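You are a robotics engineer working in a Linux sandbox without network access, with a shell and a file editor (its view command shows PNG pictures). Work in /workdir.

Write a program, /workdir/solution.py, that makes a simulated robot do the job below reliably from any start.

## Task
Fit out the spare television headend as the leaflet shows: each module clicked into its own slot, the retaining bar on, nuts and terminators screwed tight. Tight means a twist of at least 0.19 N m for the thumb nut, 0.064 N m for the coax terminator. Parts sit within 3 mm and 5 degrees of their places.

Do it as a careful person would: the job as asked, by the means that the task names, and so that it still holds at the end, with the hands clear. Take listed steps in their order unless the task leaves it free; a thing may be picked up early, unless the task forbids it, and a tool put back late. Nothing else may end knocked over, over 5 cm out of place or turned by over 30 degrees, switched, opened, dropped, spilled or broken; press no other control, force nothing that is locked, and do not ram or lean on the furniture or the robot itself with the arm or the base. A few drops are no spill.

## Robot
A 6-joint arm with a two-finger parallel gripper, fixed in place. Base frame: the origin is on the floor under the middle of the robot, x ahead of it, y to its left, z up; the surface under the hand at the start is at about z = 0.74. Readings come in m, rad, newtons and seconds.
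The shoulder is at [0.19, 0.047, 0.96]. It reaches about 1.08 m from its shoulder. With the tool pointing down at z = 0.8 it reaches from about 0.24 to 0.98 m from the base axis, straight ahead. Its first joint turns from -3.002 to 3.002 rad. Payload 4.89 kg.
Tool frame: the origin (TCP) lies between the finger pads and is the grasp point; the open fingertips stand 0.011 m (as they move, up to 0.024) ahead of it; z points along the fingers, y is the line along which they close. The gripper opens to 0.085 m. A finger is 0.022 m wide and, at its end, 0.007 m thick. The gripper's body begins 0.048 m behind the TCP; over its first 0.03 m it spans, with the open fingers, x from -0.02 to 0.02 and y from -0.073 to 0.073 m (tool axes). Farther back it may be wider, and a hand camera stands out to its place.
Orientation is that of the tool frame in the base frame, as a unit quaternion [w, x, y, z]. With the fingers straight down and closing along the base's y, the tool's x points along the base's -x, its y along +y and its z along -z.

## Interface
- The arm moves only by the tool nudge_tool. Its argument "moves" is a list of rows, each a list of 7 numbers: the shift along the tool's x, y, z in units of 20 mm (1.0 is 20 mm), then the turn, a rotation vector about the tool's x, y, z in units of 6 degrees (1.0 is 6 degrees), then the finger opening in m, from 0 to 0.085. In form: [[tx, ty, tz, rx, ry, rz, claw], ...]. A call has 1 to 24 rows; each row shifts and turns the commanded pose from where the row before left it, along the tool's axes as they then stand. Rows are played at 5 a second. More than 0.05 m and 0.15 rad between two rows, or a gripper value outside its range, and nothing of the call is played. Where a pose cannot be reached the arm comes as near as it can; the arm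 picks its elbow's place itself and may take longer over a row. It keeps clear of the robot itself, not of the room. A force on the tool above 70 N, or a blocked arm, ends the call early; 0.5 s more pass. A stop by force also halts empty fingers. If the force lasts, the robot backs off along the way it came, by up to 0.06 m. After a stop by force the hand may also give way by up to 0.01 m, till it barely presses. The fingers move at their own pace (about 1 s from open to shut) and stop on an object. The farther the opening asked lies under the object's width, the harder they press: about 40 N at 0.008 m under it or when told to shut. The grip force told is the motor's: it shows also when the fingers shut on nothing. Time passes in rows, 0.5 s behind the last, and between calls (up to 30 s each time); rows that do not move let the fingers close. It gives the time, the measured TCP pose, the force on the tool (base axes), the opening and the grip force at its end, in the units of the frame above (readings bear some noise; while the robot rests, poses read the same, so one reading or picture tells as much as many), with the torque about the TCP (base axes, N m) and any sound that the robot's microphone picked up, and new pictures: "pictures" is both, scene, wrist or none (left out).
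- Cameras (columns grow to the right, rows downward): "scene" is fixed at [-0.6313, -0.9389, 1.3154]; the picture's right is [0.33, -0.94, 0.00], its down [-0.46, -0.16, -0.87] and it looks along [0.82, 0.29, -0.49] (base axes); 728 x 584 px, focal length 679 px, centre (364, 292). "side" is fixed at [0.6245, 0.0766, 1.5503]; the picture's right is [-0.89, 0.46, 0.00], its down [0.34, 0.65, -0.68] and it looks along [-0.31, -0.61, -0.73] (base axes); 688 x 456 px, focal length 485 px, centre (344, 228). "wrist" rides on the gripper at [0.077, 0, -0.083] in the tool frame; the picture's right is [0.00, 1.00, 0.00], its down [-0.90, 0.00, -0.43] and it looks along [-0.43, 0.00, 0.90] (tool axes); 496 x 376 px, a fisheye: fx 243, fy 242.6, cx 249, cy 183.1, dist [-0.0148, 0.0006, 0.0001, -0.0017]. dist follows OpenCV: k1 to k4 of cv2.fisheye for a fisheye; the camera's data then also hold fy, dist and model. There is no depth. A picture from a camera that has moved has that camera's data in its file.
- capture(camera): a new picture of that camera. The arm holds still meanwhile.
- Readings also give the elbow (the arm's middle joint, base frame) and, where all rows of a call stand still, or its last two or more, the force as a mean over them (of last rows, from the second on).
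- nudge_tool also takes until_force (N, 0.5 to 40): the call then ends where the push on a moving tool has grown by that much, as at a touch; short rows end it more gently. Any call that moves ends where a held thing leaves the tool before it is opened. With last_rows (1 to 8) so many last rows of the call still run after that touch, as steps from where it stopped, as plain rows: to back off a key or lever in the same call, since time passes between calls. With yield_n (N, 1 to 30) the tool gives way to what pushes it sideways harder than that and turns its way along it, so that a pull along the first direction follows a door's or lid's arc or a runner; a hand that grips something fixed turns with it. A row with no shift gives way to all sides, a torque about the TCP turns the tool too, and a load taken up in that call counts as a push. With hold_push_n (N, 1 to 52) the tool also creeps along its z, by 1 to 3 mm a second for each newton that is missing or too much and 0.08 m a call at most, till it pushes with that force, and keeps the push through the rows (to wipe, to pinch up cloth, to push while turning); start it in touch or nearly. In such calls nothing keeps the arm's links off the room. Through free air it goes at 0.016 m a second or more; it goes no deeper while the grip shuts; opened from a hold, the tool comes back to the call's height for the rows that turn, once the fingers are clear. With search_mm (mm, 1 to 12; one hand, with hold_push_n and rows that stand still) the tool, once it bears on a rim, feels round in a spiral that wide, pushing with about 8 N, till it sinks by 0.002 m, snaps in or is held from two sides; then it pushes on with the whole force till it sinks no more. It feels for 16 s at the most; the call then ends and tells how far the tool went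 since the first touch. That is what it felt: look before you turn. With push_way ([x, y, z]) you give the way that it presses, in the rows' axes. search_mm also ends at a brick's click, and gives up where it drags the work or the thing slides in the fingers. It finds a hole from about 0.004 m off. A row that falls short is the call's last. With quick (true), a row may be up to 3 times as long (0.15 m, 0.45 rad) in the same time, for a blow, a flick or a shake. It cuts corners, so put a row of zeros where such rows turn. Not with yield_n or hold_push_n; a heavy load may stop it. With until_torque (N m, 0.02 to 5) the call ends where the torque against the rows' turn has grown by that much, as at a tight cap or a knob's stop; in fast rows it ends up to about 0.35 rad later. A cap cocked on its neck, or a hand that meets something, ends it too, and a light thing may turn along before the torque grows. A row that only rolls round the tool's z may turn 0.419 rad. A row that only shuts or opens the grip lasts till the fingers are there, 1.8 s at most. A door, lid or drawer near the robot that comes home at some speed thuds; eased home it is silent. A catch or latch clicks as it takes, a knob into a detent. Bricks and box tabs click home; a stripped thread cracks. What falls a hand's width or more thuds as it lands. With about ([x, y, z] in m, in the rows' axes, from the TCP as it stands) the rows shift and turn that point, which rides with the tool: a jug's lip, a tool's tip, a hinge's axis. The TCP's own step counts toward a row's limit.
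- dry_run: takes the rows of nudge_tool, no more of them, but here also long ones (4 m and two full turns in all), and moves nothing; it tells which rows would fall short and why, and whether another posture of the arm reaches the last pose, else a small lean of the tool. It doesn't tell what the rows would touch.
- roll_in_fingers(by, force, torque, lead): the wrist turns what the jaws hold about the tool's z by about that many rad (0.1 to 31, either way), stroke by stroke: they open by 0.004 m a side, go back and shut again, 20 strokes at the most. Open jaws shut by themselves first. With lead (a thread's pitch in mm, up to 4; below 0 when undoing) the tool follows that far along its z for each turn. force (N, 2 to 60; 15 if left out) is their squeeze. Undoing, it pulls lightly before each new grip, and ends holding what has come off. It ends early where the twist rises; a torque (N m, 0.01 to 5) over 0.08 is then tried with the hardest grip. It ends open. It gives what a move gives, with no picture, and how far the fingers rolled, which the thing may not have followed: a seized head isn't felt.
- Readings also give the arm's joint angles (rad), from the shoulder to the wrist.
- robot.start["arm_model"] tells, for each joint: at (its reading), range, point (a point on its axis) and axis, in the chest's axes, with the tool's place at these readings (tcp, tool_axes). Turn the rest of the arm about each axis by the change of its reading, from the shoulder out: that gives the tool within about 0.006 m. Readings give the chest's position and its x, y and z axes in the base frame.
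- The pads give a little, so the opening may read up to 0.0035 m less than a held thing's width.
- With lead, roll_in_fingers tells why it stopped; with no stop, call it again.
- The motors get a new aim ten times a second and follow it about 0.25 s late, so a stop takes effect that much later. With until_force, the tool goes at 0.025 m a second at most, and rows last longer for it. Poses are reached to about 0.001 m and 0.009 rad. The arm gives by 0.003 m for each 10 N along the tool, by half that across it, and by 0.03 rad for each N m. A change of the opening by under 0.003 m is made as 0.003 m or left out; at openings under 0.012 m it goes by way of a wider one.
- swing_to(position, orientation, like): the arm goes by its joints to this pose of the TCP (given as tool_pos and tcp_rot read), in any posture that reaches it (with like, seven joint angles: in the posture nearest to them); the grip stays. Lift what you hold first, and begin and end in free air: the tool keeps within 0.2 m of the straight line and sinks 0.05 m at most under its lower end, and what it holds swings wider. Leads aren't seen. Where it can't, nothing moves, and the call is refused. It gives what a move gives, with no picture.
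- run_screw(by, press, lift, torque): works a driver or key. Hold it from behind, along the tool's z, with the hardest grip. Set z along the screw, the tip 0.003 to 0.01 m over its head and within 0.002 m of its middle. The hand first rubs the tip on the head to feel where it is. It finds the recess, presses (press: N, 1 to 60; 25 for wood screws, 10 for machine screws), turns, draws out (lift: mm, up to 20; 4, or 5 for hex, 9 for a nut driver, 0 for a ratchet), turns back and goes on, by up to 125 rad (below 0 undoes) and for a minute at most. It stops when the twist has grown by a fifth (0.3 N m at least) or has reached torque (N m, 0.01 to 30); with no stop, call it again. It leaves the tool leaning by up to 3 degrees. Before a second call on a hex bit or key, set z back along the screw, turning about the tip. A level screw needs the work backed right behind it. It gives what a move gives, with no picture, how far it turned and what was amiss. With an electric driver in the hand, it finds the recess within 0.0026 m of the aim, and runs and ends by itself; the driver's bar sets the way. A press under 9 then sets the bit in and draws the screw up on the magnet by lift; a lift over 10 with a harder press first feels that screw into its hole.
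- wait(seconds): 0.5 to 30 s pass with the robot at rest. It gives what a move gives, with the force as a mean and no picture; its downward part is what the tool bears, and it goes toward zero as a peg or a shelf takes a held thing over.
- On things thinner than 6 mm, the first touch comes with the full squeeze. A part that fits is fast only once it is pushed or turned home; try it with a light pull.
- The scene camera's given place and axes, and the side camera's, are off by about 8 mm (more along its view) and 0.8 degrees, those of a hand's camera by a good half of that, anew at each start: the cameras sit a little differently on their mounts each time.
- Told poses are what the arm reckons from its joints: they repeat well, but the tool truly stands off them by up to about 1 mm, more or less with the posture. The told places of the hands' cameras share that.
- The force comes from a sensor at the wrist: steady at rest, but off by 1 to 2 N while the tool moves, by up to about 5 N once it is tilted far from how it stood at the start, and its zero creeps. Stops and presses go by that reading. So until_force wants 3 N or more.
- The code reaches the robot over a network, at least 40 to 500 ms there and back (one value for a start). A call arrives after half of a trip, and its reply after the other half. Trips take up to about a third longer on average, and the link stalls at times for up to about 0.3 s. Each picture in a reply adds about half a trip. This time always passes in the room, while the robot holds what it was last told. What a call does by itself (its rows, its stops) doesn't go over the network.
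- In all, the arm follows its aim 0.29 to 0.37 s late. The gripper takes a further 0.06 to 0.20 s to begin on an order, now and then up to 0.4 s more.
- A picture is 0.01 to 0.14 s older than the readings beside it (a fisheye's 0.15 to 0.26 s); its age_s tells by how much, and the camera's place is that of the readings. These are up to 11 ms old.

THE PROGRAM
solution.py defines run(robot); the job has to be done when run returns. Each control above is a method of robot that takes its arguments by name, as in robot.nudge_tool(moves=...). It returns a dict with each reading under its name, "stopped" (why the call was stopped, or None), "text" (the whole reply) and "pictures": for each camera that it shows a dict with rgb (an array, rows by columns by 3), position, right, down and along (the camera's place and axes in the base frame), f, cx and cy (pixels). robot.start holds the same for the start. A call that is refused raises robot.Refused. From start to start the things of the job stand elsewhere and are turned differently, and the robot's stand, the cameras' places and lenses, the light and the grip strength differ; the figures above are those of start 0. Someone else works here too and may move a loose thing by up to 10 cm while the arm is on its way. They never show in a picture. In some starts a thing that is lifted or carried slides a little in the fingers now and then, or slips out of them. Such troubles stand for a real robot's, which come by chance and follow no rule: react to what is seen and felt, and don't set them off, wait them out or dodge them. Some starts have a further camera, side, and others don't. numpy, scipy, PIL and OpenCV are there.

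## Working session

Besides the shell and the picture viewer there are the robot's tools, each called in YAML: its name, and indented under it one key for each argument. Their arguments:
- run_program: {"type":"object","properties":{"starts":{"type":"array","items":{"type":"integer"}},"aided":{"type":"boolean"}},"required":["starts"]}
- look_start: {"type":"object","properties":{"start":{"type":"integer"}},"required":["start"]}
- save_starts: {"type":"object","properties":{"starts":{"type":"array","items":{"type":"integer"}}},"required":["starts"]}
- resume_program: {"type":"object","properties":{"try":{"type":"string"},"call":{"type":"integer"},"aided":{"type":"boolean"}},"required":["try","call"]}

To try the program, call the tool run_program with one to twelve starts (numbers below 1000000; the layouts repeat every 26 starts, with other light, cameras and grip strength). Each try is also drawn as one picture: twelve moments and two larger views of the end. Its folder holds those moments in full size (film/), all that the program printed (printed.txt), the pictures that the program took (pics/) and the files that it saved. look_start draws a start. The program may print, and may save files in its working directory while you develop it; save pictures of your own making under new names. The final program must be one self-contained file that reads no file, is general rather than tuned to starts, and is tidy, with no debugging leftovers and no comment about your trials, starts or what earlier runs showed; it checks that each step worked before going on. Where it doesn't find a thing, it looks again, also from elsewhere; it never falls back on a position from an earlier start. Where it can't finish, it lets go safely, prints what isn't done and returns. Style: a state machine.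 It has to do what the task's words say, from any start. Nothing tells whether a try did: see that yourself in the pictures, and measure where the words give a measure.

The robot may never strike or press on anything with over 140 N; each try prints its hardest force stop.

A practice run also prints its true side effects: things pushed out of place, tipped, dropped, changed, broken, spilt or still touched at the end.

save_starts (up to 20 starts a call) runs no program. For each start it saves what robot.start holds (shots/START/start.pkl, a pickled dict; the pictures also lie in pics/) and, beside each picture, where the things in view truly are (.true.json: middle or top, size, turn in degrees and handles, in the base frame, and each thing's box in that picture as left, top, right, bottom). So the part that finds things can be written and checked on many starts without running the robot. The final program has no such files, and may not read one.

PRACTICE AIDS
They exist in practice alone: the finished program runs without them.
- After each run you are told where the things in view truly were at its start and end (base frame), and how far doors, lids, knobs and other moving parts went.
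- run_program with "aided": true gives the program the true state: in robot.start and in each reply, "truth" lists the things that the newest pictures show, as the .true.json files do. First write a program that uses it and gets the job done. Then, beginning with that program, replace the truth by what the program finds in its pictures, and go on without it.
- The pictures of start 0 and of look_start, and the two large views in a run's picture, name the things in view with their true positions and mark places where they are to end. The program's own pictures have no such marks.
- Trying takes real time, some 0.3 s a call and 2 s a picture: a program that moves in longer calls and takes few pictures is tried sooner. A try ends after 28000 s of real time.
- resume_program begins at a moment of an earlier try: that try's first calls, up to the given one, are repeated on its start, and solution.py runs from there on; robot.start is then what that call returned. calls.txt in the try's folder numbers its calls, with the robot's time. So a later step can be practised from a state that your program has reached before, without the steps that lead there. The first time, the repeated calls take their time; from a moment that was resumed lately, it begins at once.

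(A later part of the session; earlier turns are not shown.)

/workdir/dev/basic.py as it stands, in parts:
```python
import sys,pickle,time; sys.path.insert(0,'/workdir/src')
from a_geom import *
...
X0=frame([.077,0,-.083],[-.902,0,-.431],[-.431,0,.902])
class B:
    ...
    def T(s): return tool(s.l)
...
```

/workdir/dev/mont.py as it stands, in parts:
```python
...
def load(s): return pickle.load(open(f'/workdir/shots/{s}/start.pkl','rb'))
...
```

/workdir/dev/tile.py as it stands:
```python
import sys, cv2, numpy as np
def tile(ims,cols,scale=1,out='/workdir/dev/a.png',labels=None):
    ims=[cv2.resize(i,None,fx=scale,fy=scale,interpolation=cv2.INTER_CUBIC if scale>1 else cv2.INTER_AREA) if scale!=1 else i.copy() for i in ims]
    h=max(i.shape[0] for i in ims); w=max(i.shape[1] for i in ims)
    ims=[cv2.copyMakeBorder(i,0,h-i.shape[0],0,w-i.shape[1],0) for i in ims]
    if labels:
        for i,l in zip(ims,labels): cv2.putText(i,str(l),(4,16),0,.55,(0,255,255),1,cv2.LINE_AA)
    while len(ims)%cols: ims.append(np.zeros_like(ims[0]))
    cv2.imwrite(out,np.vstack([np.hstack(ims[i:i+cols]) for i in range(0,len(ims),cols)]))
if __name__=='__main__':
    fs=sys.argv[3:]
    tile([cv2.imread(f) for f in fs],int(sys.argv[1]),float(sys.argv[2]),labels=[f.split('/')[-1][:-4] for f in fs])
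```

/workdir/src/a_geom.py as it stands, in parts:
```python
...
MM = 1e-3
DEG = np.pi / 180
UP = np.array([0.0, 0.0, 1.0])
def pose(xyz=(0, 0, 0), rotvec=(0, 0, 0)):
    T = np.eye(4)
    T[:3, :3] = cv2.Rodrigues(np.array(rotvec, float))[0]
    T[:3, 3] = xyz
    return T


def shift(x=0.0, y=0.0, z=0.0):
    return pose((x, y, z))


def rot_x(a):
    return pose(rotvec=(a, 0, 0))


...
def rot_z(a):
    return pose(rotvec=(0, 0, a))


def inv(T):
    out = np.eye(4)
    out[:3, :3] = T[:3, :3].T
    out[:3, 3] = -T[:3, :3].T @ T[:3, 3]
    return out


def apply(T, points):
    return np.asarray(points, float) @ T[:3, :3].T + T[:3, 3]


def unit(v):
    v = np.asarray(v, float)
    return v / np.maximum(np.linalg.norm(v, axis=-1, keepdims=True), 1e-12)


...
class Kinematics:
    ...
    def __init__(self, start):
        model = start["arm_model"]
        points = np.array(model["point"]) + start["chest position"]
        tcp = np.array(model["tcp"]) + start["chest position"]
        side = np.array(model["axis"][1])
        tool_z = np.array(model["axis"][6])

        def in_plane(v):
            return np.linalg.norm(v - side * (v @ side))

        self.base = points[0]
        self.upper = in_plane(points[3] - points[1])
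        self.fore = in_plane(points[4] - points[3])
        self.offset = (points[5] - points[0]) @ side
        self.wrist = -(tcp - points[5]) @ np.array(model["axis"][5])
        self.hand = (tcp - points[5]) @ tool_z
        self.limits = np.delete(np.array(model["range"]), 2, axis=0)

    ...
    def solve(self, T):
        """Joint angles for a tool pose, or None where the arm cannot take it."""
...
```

View /workdir/dev/a.png

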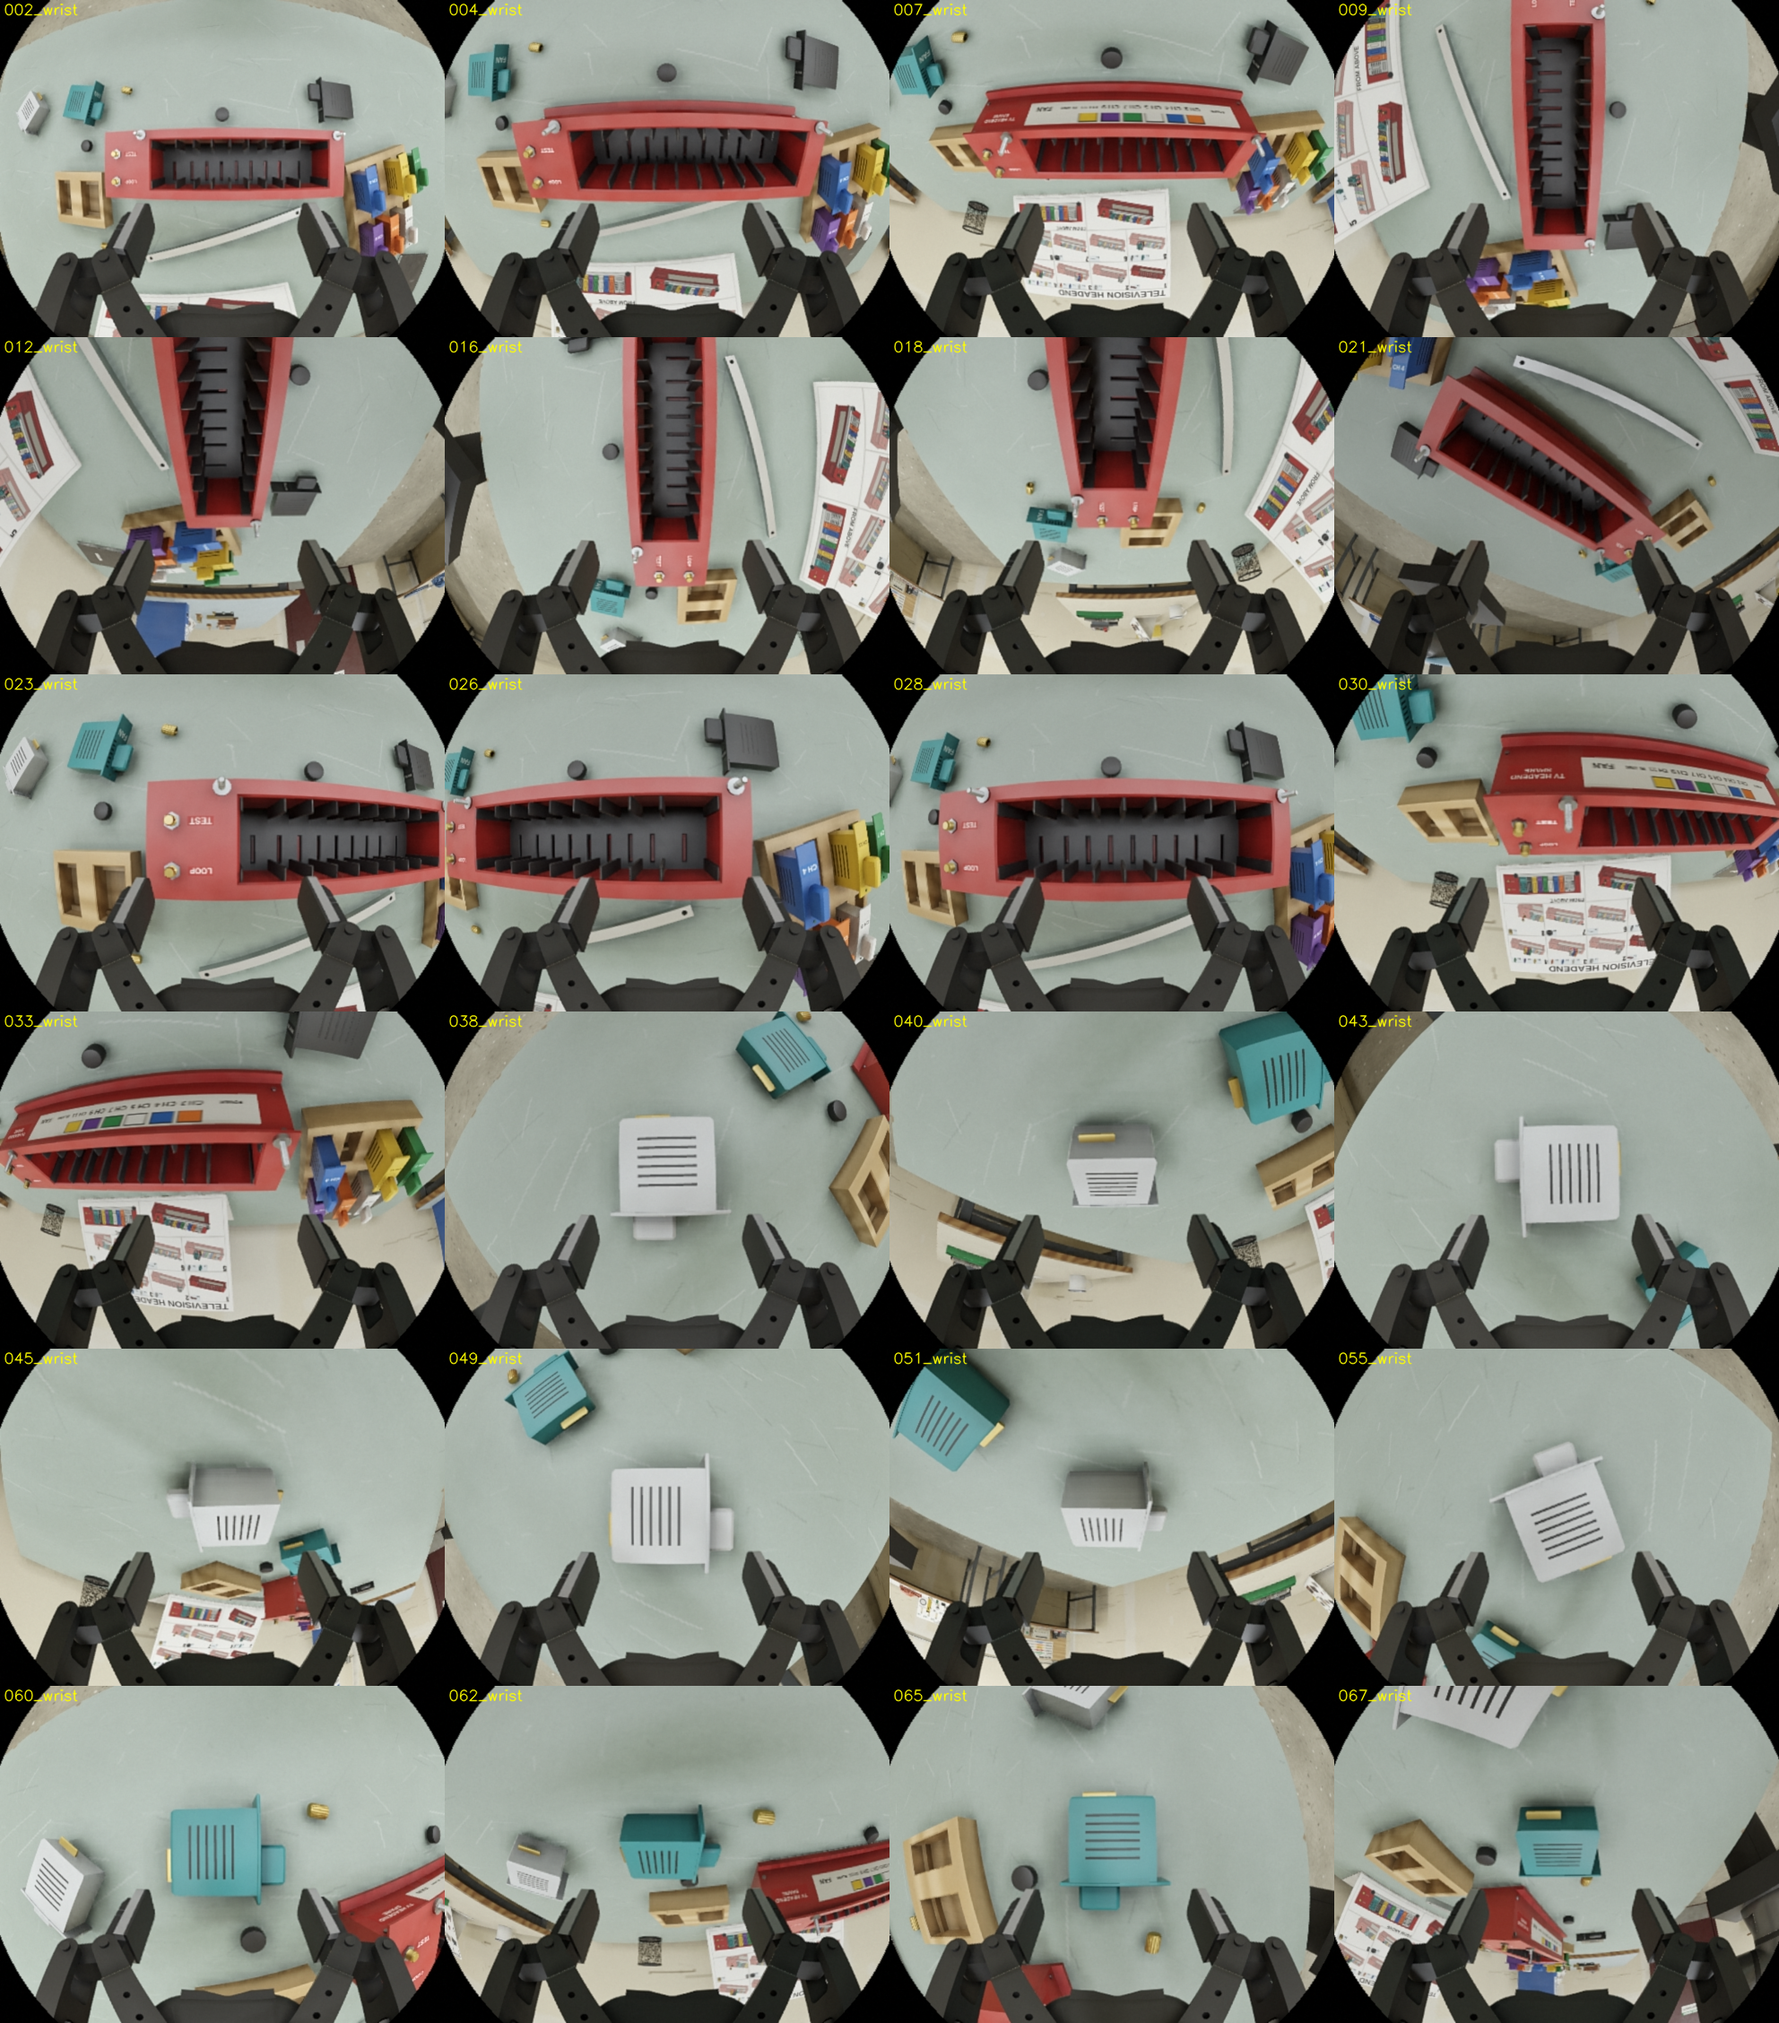

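```bash
cd /workdir && cat > src/b_shape.py <<'E'
from a_geom import *  # BUILD-DROP


# --------------------------------------------------------------------------------------------
# Shapes: unions of upright prisms, for drawing outlines and for keeping clear
# --------------------------------------------------------------------------------------------
class Prism:
    """A convex polygon (counter-clockwise) drawn out along z, with edges rounded by `bevel`."""

    def __init__(self, corners, z0, z1, bevel=0.0, smooth=False, at=np.eye(4)):
        corners = np.array(corners, float)
        n = len(corners)
        along = unit(np.roll(corners, -1, axis=0) - corners)
        sides = np.column_stack([along[:, 1], -along[:, 0], np.zeros(n)])
        before = np.roll(sides, 1, axis=0)
        inset = (sides + before) / (1 + np.sum(sides * before, axis=1, keepdims=True))
        low = np.column_stack([corners, np.full(n, z0 + bevel)]) - bevel * inset
        high = low + UP * (z1 - z0 - 2 * bevel)
        ups = np.tile(UP, (n, 1))
        R = at[:3, :3]
        self.starts = apply(at, np.vstack([low, high, low]))
        self.ends = apply(at, np.vstack([np.roll(low, -1, axis=0), np.roll(high, -1, axis=0), high]))
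        self.faces = np.stack([np.vstack([sides, sides, sides]), np.vstack([-ups, ups, before])], 1) @ R.T
        self.bevel = np.full(3 * n, bevel)
        self.smooth = np.repeat([False, False, smooth], n)
        self.normals = np.vstack([sides, UP, -UP]) @ R.T
        depths = np.r_[np.sum(sides[:, :2] * corners, axis=1), z1, -z0]
        self.depths = depths + self.normals @ at[:3, 3]
        self.corners = apply(at, np.column_stack([np.tile(corners, (2, 1)), np.repeat([z0, z1], n)]))

    def distance(self, points):
        """Signed distance of points from the prism; too small rather than too large near edges."""
        return (points @ self.normals.T - self.depths).max(axis=-1)

    def blocks(self, eye, points, grow):
        """Which points the prism, grown by `grow`, hides from the eye."""
        rate = (points - eye) @ self.normals.T
        rate[np.abs(rate) < 1e-12] = 1e-12
        t = (self.depths + grow - self.normals @ eye) / rate
        enter = np.where(rate < 0, t, 0).max(axis=1)
        leave = np.where(rate > 0, t, 1).min(axis=1)
        return enter < np.minimum(leave, 1)


def box(x, y, z, bevel=0.0, at=np.eye(4)):
    """A box from ranges in mm; a single number is a width about zero."""
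    (x0, x1), (y0, y1), (z0, z1) = [MM * np.array((-r / 2, r / 2) if np.isscalar(r) else r) for r in (x, y, z)]
    return Prism([(x0, y0), (x1, y0), (x1, y1), (x0, y1)], z0, z1, bevel * MM, at=at)


def cylinder(diameter, z, xy=(0, 0), bevel=0.0, sides=20, at=np.eye(4)):
    """An upright cylinder, in mm."""
    a = np.arange(sides) * 2 * np.pi / sides
    corners = np.column_stack([np.cos(a), np.sin(a)]) * diameter / (1 + np.cos(np.pi / sides)) + xy
    return Prism(corners * MM, z[0] * MM, z[1] * MM, bevel * MM, smooth=True, at=at)


class Shape:
    def __init__(self, *prisms):
        self.prisms = prisms
        for name in ("starts", "ends", "faces", "bevel", "smooth", "corners"):
            setattr(self, name, np.concatenate([getattr(p, name) for p in prisms]))
        self.owner = np.concatenate([np.full(len(p.bevel), i) for i, p in enumerate(prisms)])
        self.low, self.high = self.corners.min(axis=0), self.corners.max(axis=0)
        self.centre = (self.low + self.high) / 2
        self.radius = np.linalg.norm(self.corners - self.centre, axis=1).max()

    def distance(self, points):
        return np.min([p.distance(points) for p in self.prisms], axis=0)

    def blocks(self, eye, points, grow):
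        return np.any([p.blocks(eye, points, grow) for p in self.prisms], axis=0)

    def stations(self, spacing):
        """Edge numbers and fractions of points spread along the edges."""
        length = np.linalg.norm(self.ends - self.starts, axis=1)
        count = np.maximum(1, np.round(length / spacing)).astype(int)
        edge = np.repeat(np.arange(len(count)), count)
        first = np.repeat(np.cumsum(count) - count, count)
        return edge, (np.arange(len(edge)) - first + 0.5) / count[edge]

    def edge_points(self, eye, edge, fraction):
        """Points on the edges as the eye sees them, their tangents and outward ways, and the faces in view."""
        along = self.ends[edge] - self.starts[edge]
        points = self.starts[edge] + fraction[:, None] * along
        faces = self.faces[edge]
        ray = unit(eye - points)
        front = np.sum(np.einsum("nij,nj->ni", faces, ray) > 0, axis=1)
        middle = unit(faces.sum(axis=1))
        outward = unit(np.cross(along, ray))
        outward *= np.where(np.sum(outward * middle, axis=1) < 0, -1, 1)[:, None]
        points += self.bevel[edge, None] * np.where(front[:, None] == 1, outward, middle)
        return points, unit(along), outward, front

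    def outline(self, eye, spacing):
        """The stations that the eye sees, on rims and on sharp creases."""
        edge, fraction = self.stations(spacing)
        points, _, _, front = self.edge_points(eye, edge, fraction)
        keep = (front == 1) | ((front == 2) & ~self.smooth[edge] & (self.bevel[edge] < 1.2 * MM))
        edge, fraction, points = edge[keep], fraction[keep], points[keep]
        across = (self.faces[edge, 0] - self.faces[edge, 1]) * 0.3 * MM
        keep = np.ones(len(edge), bool)
        for i, prism in enumerate(self.prisms):
            joined = np.minimum(prism.distance(points + across), prism.distance(points - across)) < 0
            keep &= (self.owner[edge] == i) | ~(joined | prism.blocks(eye, points, -0.1 * MM))
        return edge[keep], fraction[keep]
E
cat > dev/vis0.py <<'E'
import sys,json,glob,pickle; sys.path.insert(0,'/workdir/src'); sys.path.insert(0,'/workdir/dev')
from b_shape import *
from tile import tile
np.set_printoptions(suppress=True,linewidth=160,precision=4)
def loadpic(f):
    p=json.load(open(f[:-4]+'.json')); p['rgb']=cv2.imread(f)[:,:,::-1].copy(); return p
class V:
    off=0.5
    def __init__(s,p,corr=np.eye(4)):
        s.p=p; s.img=p['rgb'].astype(np.float32)
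        s.told=np.eye(4); s.told[:3,:3]=Rotation.from_matrix(np.array([p['right'],p['down'],p['along']]).T).as_matrix(); s.told[:3,3]=p['position']
        s.T=s.told@corr; s.k=np.array([p['f'],p.get('fy',p['f']),p['cx'],p['cy'],*p.get('dist',[0]*4)]); s.fish='dist' in p
    def pc(s,P,k=None):
        k=s.k if k is None else k
        if not s.fish: return P[...,:2]/P[...,2:]*k[:2]+k[2:4]
        r=np.maximum(np.hypot(P[...,0],P[...,1]),1e-9); th=np.arctan2(r,P[...,2]); t2=th*th
        d=th*(1+t2*(k[4]+t2*(k[5]+t2*(k[6]+t2*k[7]))))
        return P[...,:2]*(d/r)[...,None]*k[:2]+k[2:4]
    def project(s,P): return s.pc(apply(inv(s.T),P))
    def sample(s,uv,interp=cv2.INTER_CUBIC):
        return cv2.remap(s.img,uv.astype(np.float32),None,interp)
    def ortho(s,T,xr,yr,res=.25,grid=10):
        xs=np.arange(xr[0],xr[1],res); ys=np.arange(yr[1],yr[0],-res)
        X,Y=np.meshgrid(xs,ys); P=apply(T,np.stack([X,Y,0*X],-1)*MM)
        im=np.clip(s.sample(s.project(P)),0,255).astype(np.uint8)[:,:,::-1].copy()
        if grid:
            for x in range(int(np.ceil(xr[0]/grid))*grid,int(xr[1]),grid):
                u=int(round((x-xr[0])/res)); im[::4,min(u,im.shape[1]-1)]=(255,255,0)
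                if x%(2*grid)==0: cv2.putText(im,str(x),(u+1,im.shape[0]-4),0,.4,(0,255,255),1,cv2.LINE_AA)
            for y in range(int(np.ceil(yr[0]/grid))*grid,int(yr[1]),grid):
                v=int(round((yr[1]-y)/res)); im[min(v,im.shape[0]-1),::4]=(255,255,0)
                if y%(2*grid)==0: cv2.putText(im,str(y),(1,v-2),0,.4,(0,255,255),1,cv2.LINE_AA)
        return im
def views(run,ids,corr=np.eye(4),cam='wrist'): return [V(loadpic(f'/workdir/runs/{run}/pics/{i:03d}_{cam}.png'),corr) for i in ids]
E
python3 - <<'E'
import sys; sys.path.insert(0,'/workdir/dev')
from vis0 import *
CH=shift(.438,.438,.74)@rot_z(-45*DEG)
a,b,c=views('006_start3',[28,2,7])
tile([a.ortho(CH@shift(z=.092),(-210,210),(-70,70),.25),b.ortho(CH@shift(z=.092),(-210,210),(-70,70),.25),c.ortho(CH@shift(y=-.045)@rot_x(np.pi/2),(-210,210),(-15,125),.25)],1)
E
```

```text
(no output)
```

View /workdir/dev/a.png

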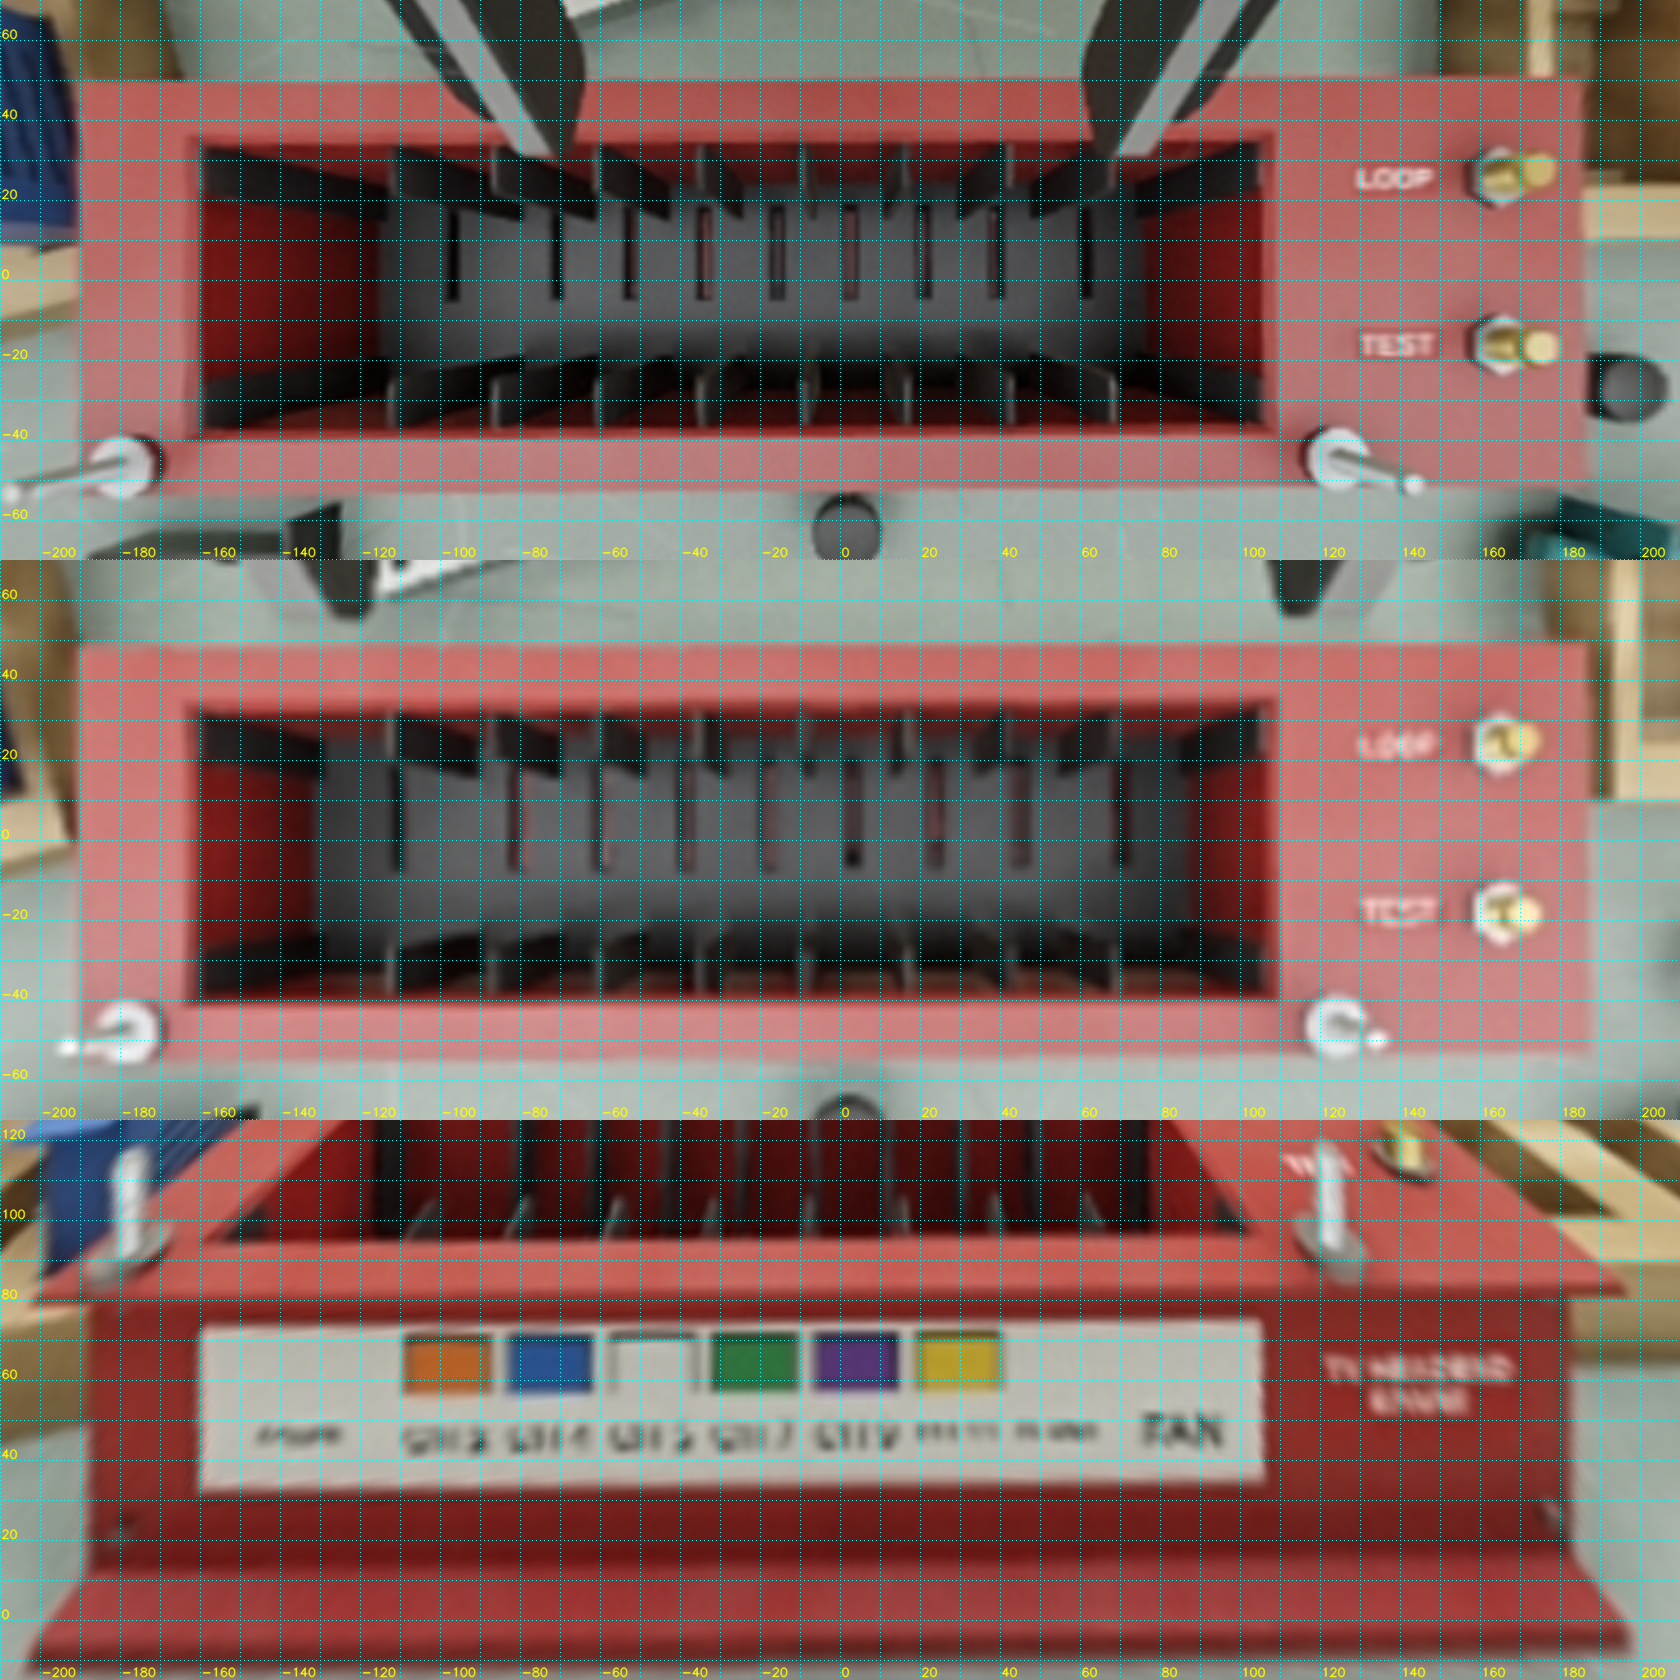

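```bash
cd /workdir && cat > dev/ba.py <<'E'
from vis0 import *
FING=Shape(box(30,(38,62),(-45,14)),box(30,(-62,-38),(-45,14)),box(46,160,(-120,-26)))
from basic import X0
def measure(v,uv,n,reach):
    s=np.arange(-reach-1,reach+1.01,.25); t=np.stack([-n[:,1],n[:,0]],1)
    prof=sum(v.sample(uv[:,None]+s[None,:,None]*n[:,None]+k*t[:,None]) for k in(-1,0,1))/3
    g=np.linalg.norm(prof[:,4:]-prof[:,:-4],axis=2); sm=s[2:-2]
    g=cv2.GaussianBlur(g,(7,1),1.5)
    pk=(g[:,1:-1]>=g[:,:-2])&(g[:,1:-1]>g[:,2:])
    sc=np.where(pk,g[:,1:-1]*np.exp(-.5*(sm[1:-1]/reach*1.3)**2),0); i=sc.argmax(1)+1; r=np.arange(len(i))
    a,b,c=g[r,i-1],g[r,i],g[r,i+1]
    d=sm[i]+.25*.5*(a-c)/np.minimum(a-2*b+c,-1e-6)
    return d,np.where(sc.max(1)>0,b,0)
def stations(v,shape,T,occl=()):
    eye=apply(inv(T),v.T[:3,3]); dist=np.linalg.norm(eye-shape.centre)
    e,f=shape.outline(eye,dist*3/v.k[0]); P,t,o,front=shape.edge_points(eye,e,f)
    W=apply(T,P); uv=v.project(W)
    h,w=v.img.shape[:2]
    ok=(uv[:,0]>6)&(uv[:,0]<w-6)&(uv[:,1]>6)&(uv[:,1]<h-6)
    if v.fish:
        ok&=np.hypot(uv[:,0]-249,uv[:,1]-183)<240
        G=v.told@inv(X0); ok&=~FING.blocks(apply(inv(G),v.T[:3,3]),apply(inv(G),W),.003)
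    for S,TT in occl: ok&=~S.blocks(apply(inv(TT),v.T[:3,3]),apply(inv(TT),W),.002)
    tt=v.project(apply(T,P+t*1e-4))-uv; ok&=np.linalg.norm(tt,axis=1)>.25*1e-4*v.k[0]/dist
    tt=unit(tt); n=np.stack([-tt[:,1],tt[:,0]],1)
    return e[ok],f[ok],uv[ok],n[ok]
def ba(vs,par,free,build,place,reaches=(6,4,3,2,1.5,1.2),perview=None,verbose=True,occl=(),gmin=8):
    """par: dict; build(par)->Shape ; place(par)->T ; camera from par c0..c5, k0..k5"""
    k0=vs[0].k.copy()
    def setcam(p):
        C=pose(np.array([p.get(f'c{i}',0) for i in range(3)])*MM,np.array([p.get(f'c{i}',0) for i in range(3,6)])*MM)
        for j,v in enumerate(vs):
            v.T=shift(*[p.get(f'v{j}_{i}',0)*MM for i in range(3)])@v.told@C; v.k=k0.copy(); v.k[:2]+=p.get('df',0); v.k[2]+=p.get('dcx',0); v.k[3]+=p.get('dcy',0); v.k[4]+=p.get('dk',0)*.01
    free=list(free)
    if perview:
        for j in range(len(vs)):
            for i in range(3): par.setdefault(f'v{j}_{i}',0); free.append(f'v{j}_{i}')
    for k in free: par.setdefault(k,0)
    for reach in reaches:
        setcam(par); S=build(par); T=place(par); obs=[]
        for v in vs:
            e,f,uv,n=stations(v,S,T,occl)
            if len(e)==0: obs.append((e,f,uv,n,np.zeros(0))); continue
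            d,g=measure(v,uv,n,reach); obs.append((e,f,uv+d[:,None]*n,n,np.clip((g-gmin)/25,0,1)))
        def res(p):
            setcam(p); S=build(p); T=place(p); out=[]
            for v,(e,f,q,n,w) in zip(vs,obs):
                P=S.edge_points(apply(inv(T),v.T[:3,3]),e,f)[0]; out.append(np.sum((v.project(apply(T,P))-q)*n,1))
            return np.concatenate(out)
        w0=np.concatenate([o[4] for o in obs]); r=res(par)
        J=np.stack([(res({**par,k:par[k]+.01})-r)/.01 for k in free],1); J[np.abs(J)>30]=0
        x=np.zeros(len(free))
        pr=np.array([ (.3/perview)**2*30 if k[0]=='v' and '_' in k else 0 for k in free]); cur=np.array([par[k] for k in free])
        for it in range(8):
            e=r+J@x; w=w0/(1+(e/(reach*.25))**2)
            H=J.T@(J*w[:,None])+np.diag(pr)+np.eye(len(free))*.3; x=-np.linalg.solve(H,J.T@(w*r)+pr*cur)
        for k,dx in zip(free,x): par[k]+=dx
        e=r+J@x
    setcam(par)
    if verbose:
        print('n',(w0>0).sum(),'med',np.median(np.abs(e[w0>0])).round(3))
        sd=np.sqrt(np.diag(np.linalg.inv(H)))*.3
        print(' '.join(f'{k}={par[k]:.2f}'+(f'(±{s:.1f})' if s>.1 else '') for k,s in zip(free,sd) if not(k[0]=='v' and '_' in k)))
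        if perview: print('perview',np.array([[par[f'v{j}_{i}'] for i in range(3)] for j in range(len(vs))]).round(1).tolist())
    return par
def overlay(v,S,T,scale=3,margin=25):
    e,f,uv,n=stations(v,S,T)
    lo=np.maximum(uv.min(0).astype(int)-margin,0); hi=uv.max(0).astype(int)+margin
    im=cv2.resize(v.p['rgb'][lo[1]:hi[1],lo[0]:hi[0],::-1],None,fx=scale,fy=scale,interpolation=cv2.INTER_CUBIC)
    for p in (uv-lo+.5)*scale-.5:
        cv2.circle(im,tuple(np.round(p*16).astype(int)),12,(0,255,0),-1,cv2.LINE_AA,4)
    return im
E
cat > dev/m_ch.py <<'E'
from ba import *
vs=views('006_start3',[2,4,7,9,12,16,18,21,23,26,28,30,33])
def build(p):
    H=p['H'];t=p['t'];L=p['L']/2;W=p['W']/2;b0,b1,by=p['b0'],p['b1'],p['by']
    z=(H-t,H)
    s=[box((-L,b0),2*W,z),box((b1,L),2*W,z),box((b0,b1),(by,W),z),box((b0,b1),(-W,-by),z)]
    wx,wy=p['wx'],p['wy']; z=(p['ft'],H-t)
    s+=[box((-wx,b0),2*wy,z),box((b1,wx),2*wy,z),box((b0,b1),(by,wy),z),box((b0,b1),(-wy,-by),z)]
    s+=[box(p['fL'],p['fW'],(0,p['ft']))]
    if p.get('detail'):
        for x in (p['s0'],p['s1']):
            s+=[cylinder(p['sd'],(H,p['sh']),(x,p['sy'])),cylinder(p['wd'],(H,H+p['wh']),(x,p['sy']))]
        for y in (p['py0'],p['py1']):
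            s+=[cylinder(p['pd'],(H,p['ph']),(p['px'],y)),cylinder(14,(H,H+2.5),(p['px'],y))]
    return Shape(*s)
def place(p): return shift(.438+p['x']*MM,.438+p['y']*MM,.74+p['z']*MM)@rot_z(-45*DEG+p['a']*MM)
par=dict(H=91,t=2,L=380,W=104,b0=-161,b1=111,by=37,wx=184,wy=42,ft=4,fL=380,fW=104,x=0,y=0,z=0,a=0,s0=-176,s1=124,sy=-43,sd=5.5,sh=119,wd=16,wh=3,px=166,py0=-20,py1=22,pd=9.5,ph=104)
C=[f'c{i}' for i in range(6)]
ba(vs,par,C+['H','x','y','a'],build,place,(8,6,4,3))
F=C+['H','x','y','a','L','W','b0','b1','by','wx','wy','fL','fW','ft','t','dcx','dcy']
ba(vs,par,F,build,place,(3,3,2,2,1.5,1.5))
par['detail']=1
F+=['s0','s1','sy','sd','sh','wd','wh','px','py0','py1','pd','ph']
ba(vs,par,F,build,place,(3,3,2,2,1.5,1.2))
ba(vs,par,F+['df','dk'],build,place,(1.5,1.2),perview=.5)
pickle.dump(par,open('/workdir/dev/ch_par.pkl','wb'))
tile([overlay(vs[i],build(par),place(par),3) for i in (10,11,2)],1)
E
cd dev && time python3 m_ch.py
```

```text
n 6593 med 0.503
c0=-1.22 c1=-0.93 c2=-1.92 c3=-10.14(±0.1) c4=-2.31(±0.1) c5=3.95 H=91.35 x=-0.45 y=-0.76 a=2.46
n 10134 med 0.349
c0=-1.15 c1=-0.44 c2=-3.24 c3=-7.93(±0.2) c4=0.74(±0.4) c5=4.35 H=91.64 x=-0.43 y=-0.81 a=1.60 L=382.43 W=104.49 b0=-161.07 b1=109.15 by=37.78 wx=191.24 wy=38.39 fL=387.00(±0.2) fW=101.49 ft=0.26 t=-0.08 dcx=0.85(±0.1) dcy=-0.17
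n 10830 med 0.253
c0=-0.87 c1=-1.42 c2=-0.84 c3=-8.95(±0.2) c4=-3.77(±0.4) c5=4.14 H=91.19 x=-1.16 y=-1.45 a=1.10 L=380.03 W=101.78 b0=-159.17 b1=108.12 by=37.28 wx=190.40 wy=37.53 fL=383.81(±0.2) fW=102.56 ft=3.75 t=2.07 dcx=-0.83(±0.1) dcy=-0.10 s0=-175.07 s1=124.19 sy=-42.94 sd=4.09 sh=118.17 wd=14.95 wh=3.90 px=165.64 py0=-17.11 py1=25.21 pd=5.43 ph=101.44
n 10970 med 0.24
c0=-0.98 c1=-1.16 c2=-1.37(±0.2) c3=-9.25(±0.3) c4=-3.88(±0.4) c5=4.17(±0.2) H=90.98 x=-1.11 y=-1.31 a=1.14(±0.2) L=380.22(±0.1) W=102.08 b0=-159.23 b1=108.44 by=37.40 wx=190.77 wy=37.64 fL=384.04(±0.2) fW=102.95 ft=3.44 t=2.26 dcx=-0.14(±0.1) dcy=0.28 s0=-175.16 s1=124.36 sy=-43.08 sd=4.02 sh=118.10 wd=14.96 wh=3.97 px=166.43 py0=-17.33 py1=25.30 pd=5.18 ph=100.83(±0.1) df=0.41(±0.2) dk=0.03
perview [[-0.2, 0.1, -0.2], [-0.1, -0.1, -0.1], [-0.1, -0.1, -0.2], [0.0, 0.1, 0.1], [0.1, 0.1, 0.1], [0.3, 0.1, 0.2], [0.2, -0.0, 0.1], [-0.3, -0.2, 0.1], [0.1, 0.2, 0.0], [0.1, 0.0, 0.2], [0.0, -0.2, -0.1], [0.0, -0.1, -0.3], [-0.2, 0.0, -0.2]]
real	0m13.589s
user	0m15.269s
sys	0m0.228s
```

View /workdir/dev/a.png

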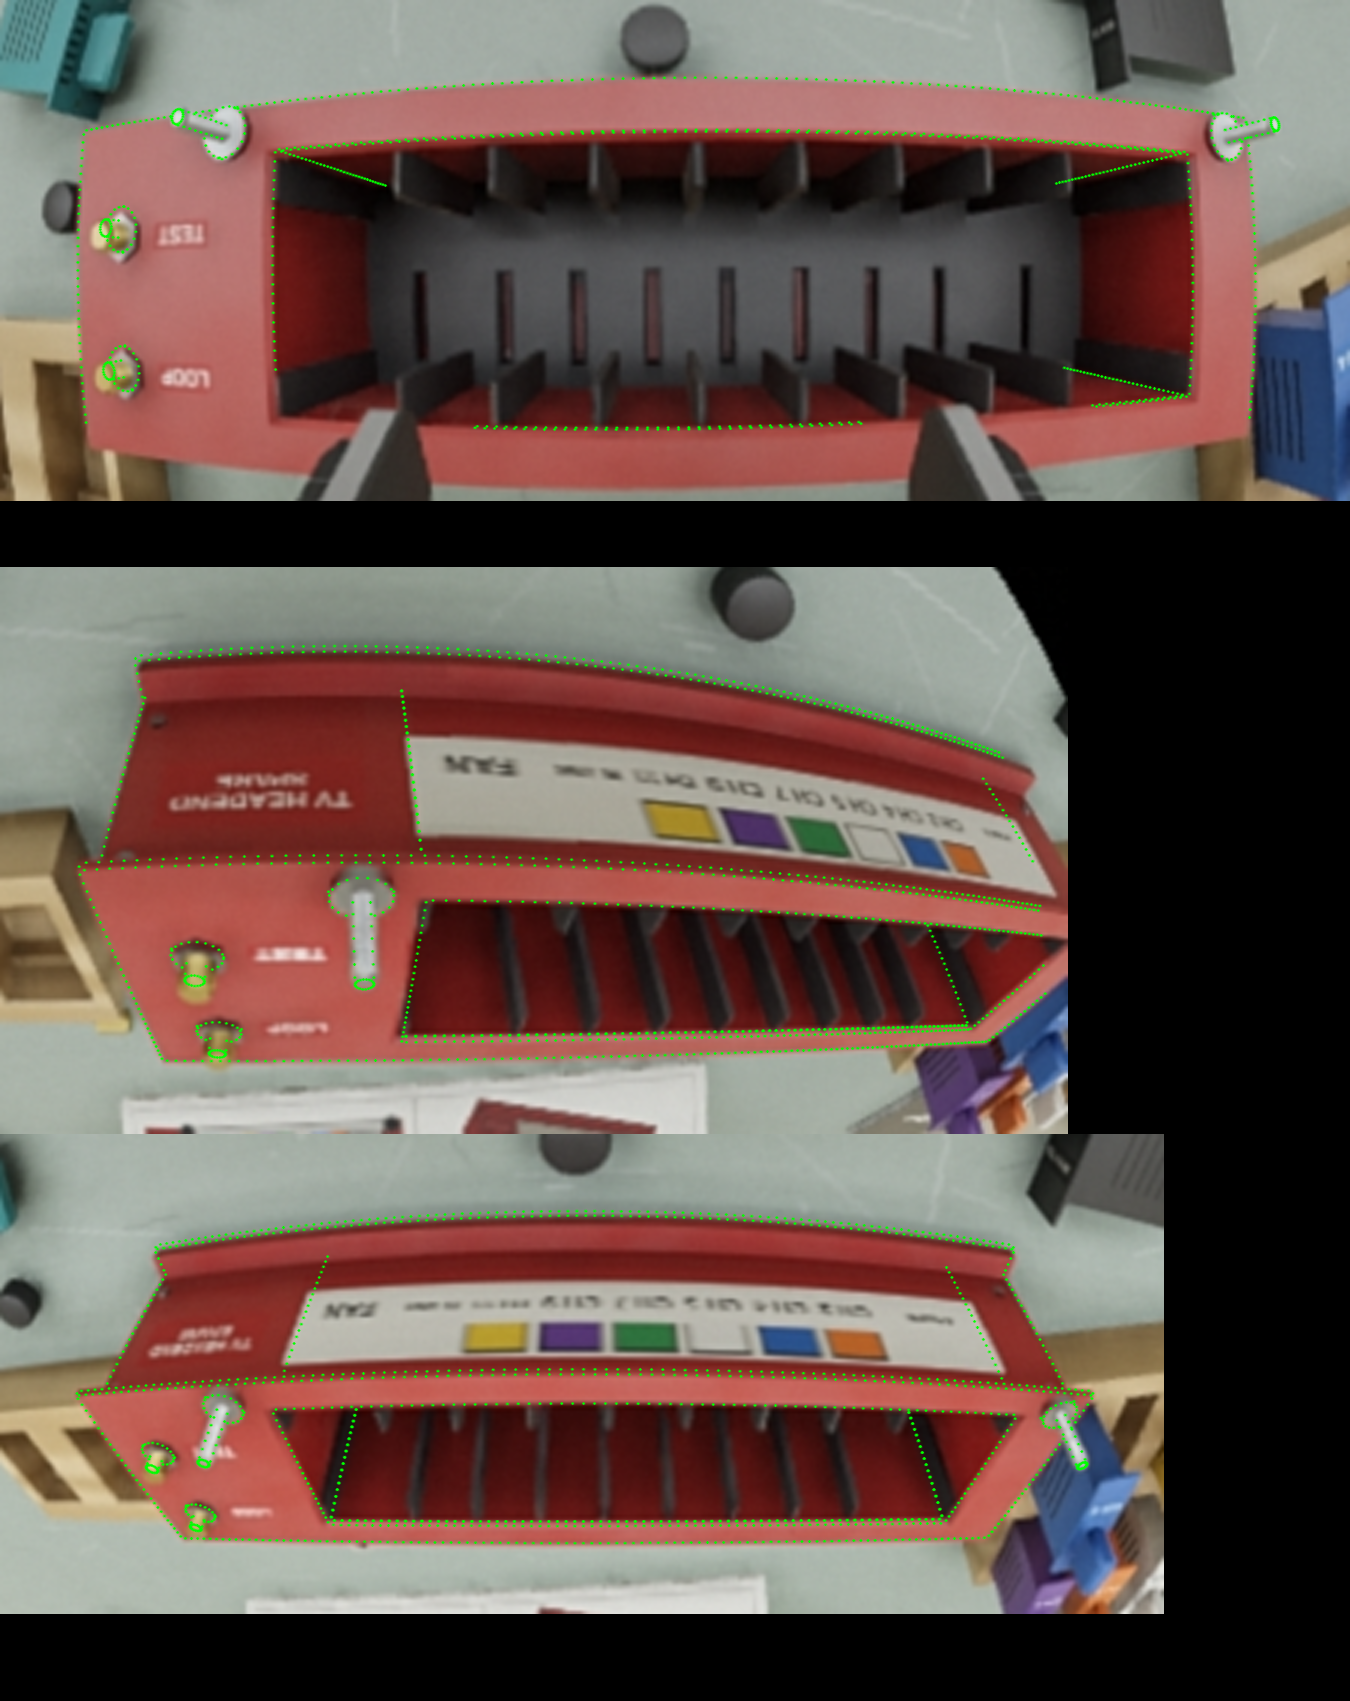

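```bash
cd /workdir/dev && cat > c3.py <<'E'
from ba import *
par=pickle.load(open('/workdir/dev/ch_par.pkl','rb'))
CORR=pose(np.array([par[f'c{i}'] for i in range(3)])*MM,np.array([par[f'c{i}'] for i in range(3,6)])*MM)
CH=shift(.438+par['x']*MM,.438+par['y']*MM,.74)@rot_z(-45*DEG+par['a']*MM)
def vv(ids): return views('006_start3',ids,CORR)
E
python3 - <<'E'
from c3 import *
a,b,c,d,e,f=vv([23,26,28,30,18,16])
top=CH@shift(z=.089)
r=.125
o=[a.ortho(top,(-10,200),(-56,56),r),b.ortho(top,(-195,15),(-56,56),r)]
o2=[d.ortho(CH@shift(y=-.043)@rot_x(np.pi/2),(100,150),(80,125),.1),d.ortho(CH@shift(y=-.017)@rot_x(np.pi/2),(140,190),(80,125),.1),e.ortho(CH@shift(x=.166)@rot_z(-np.pi/2)@rot_x(np.pi/2),(-38,30),(80,125),.1)]
o2=np.hstack(o2); 
tile(o+[o2],1)
im=cv2.imread('a.png'); cv2.imwrite('a.png',im[:896*2+450])
E
```

```text
(no output)
```

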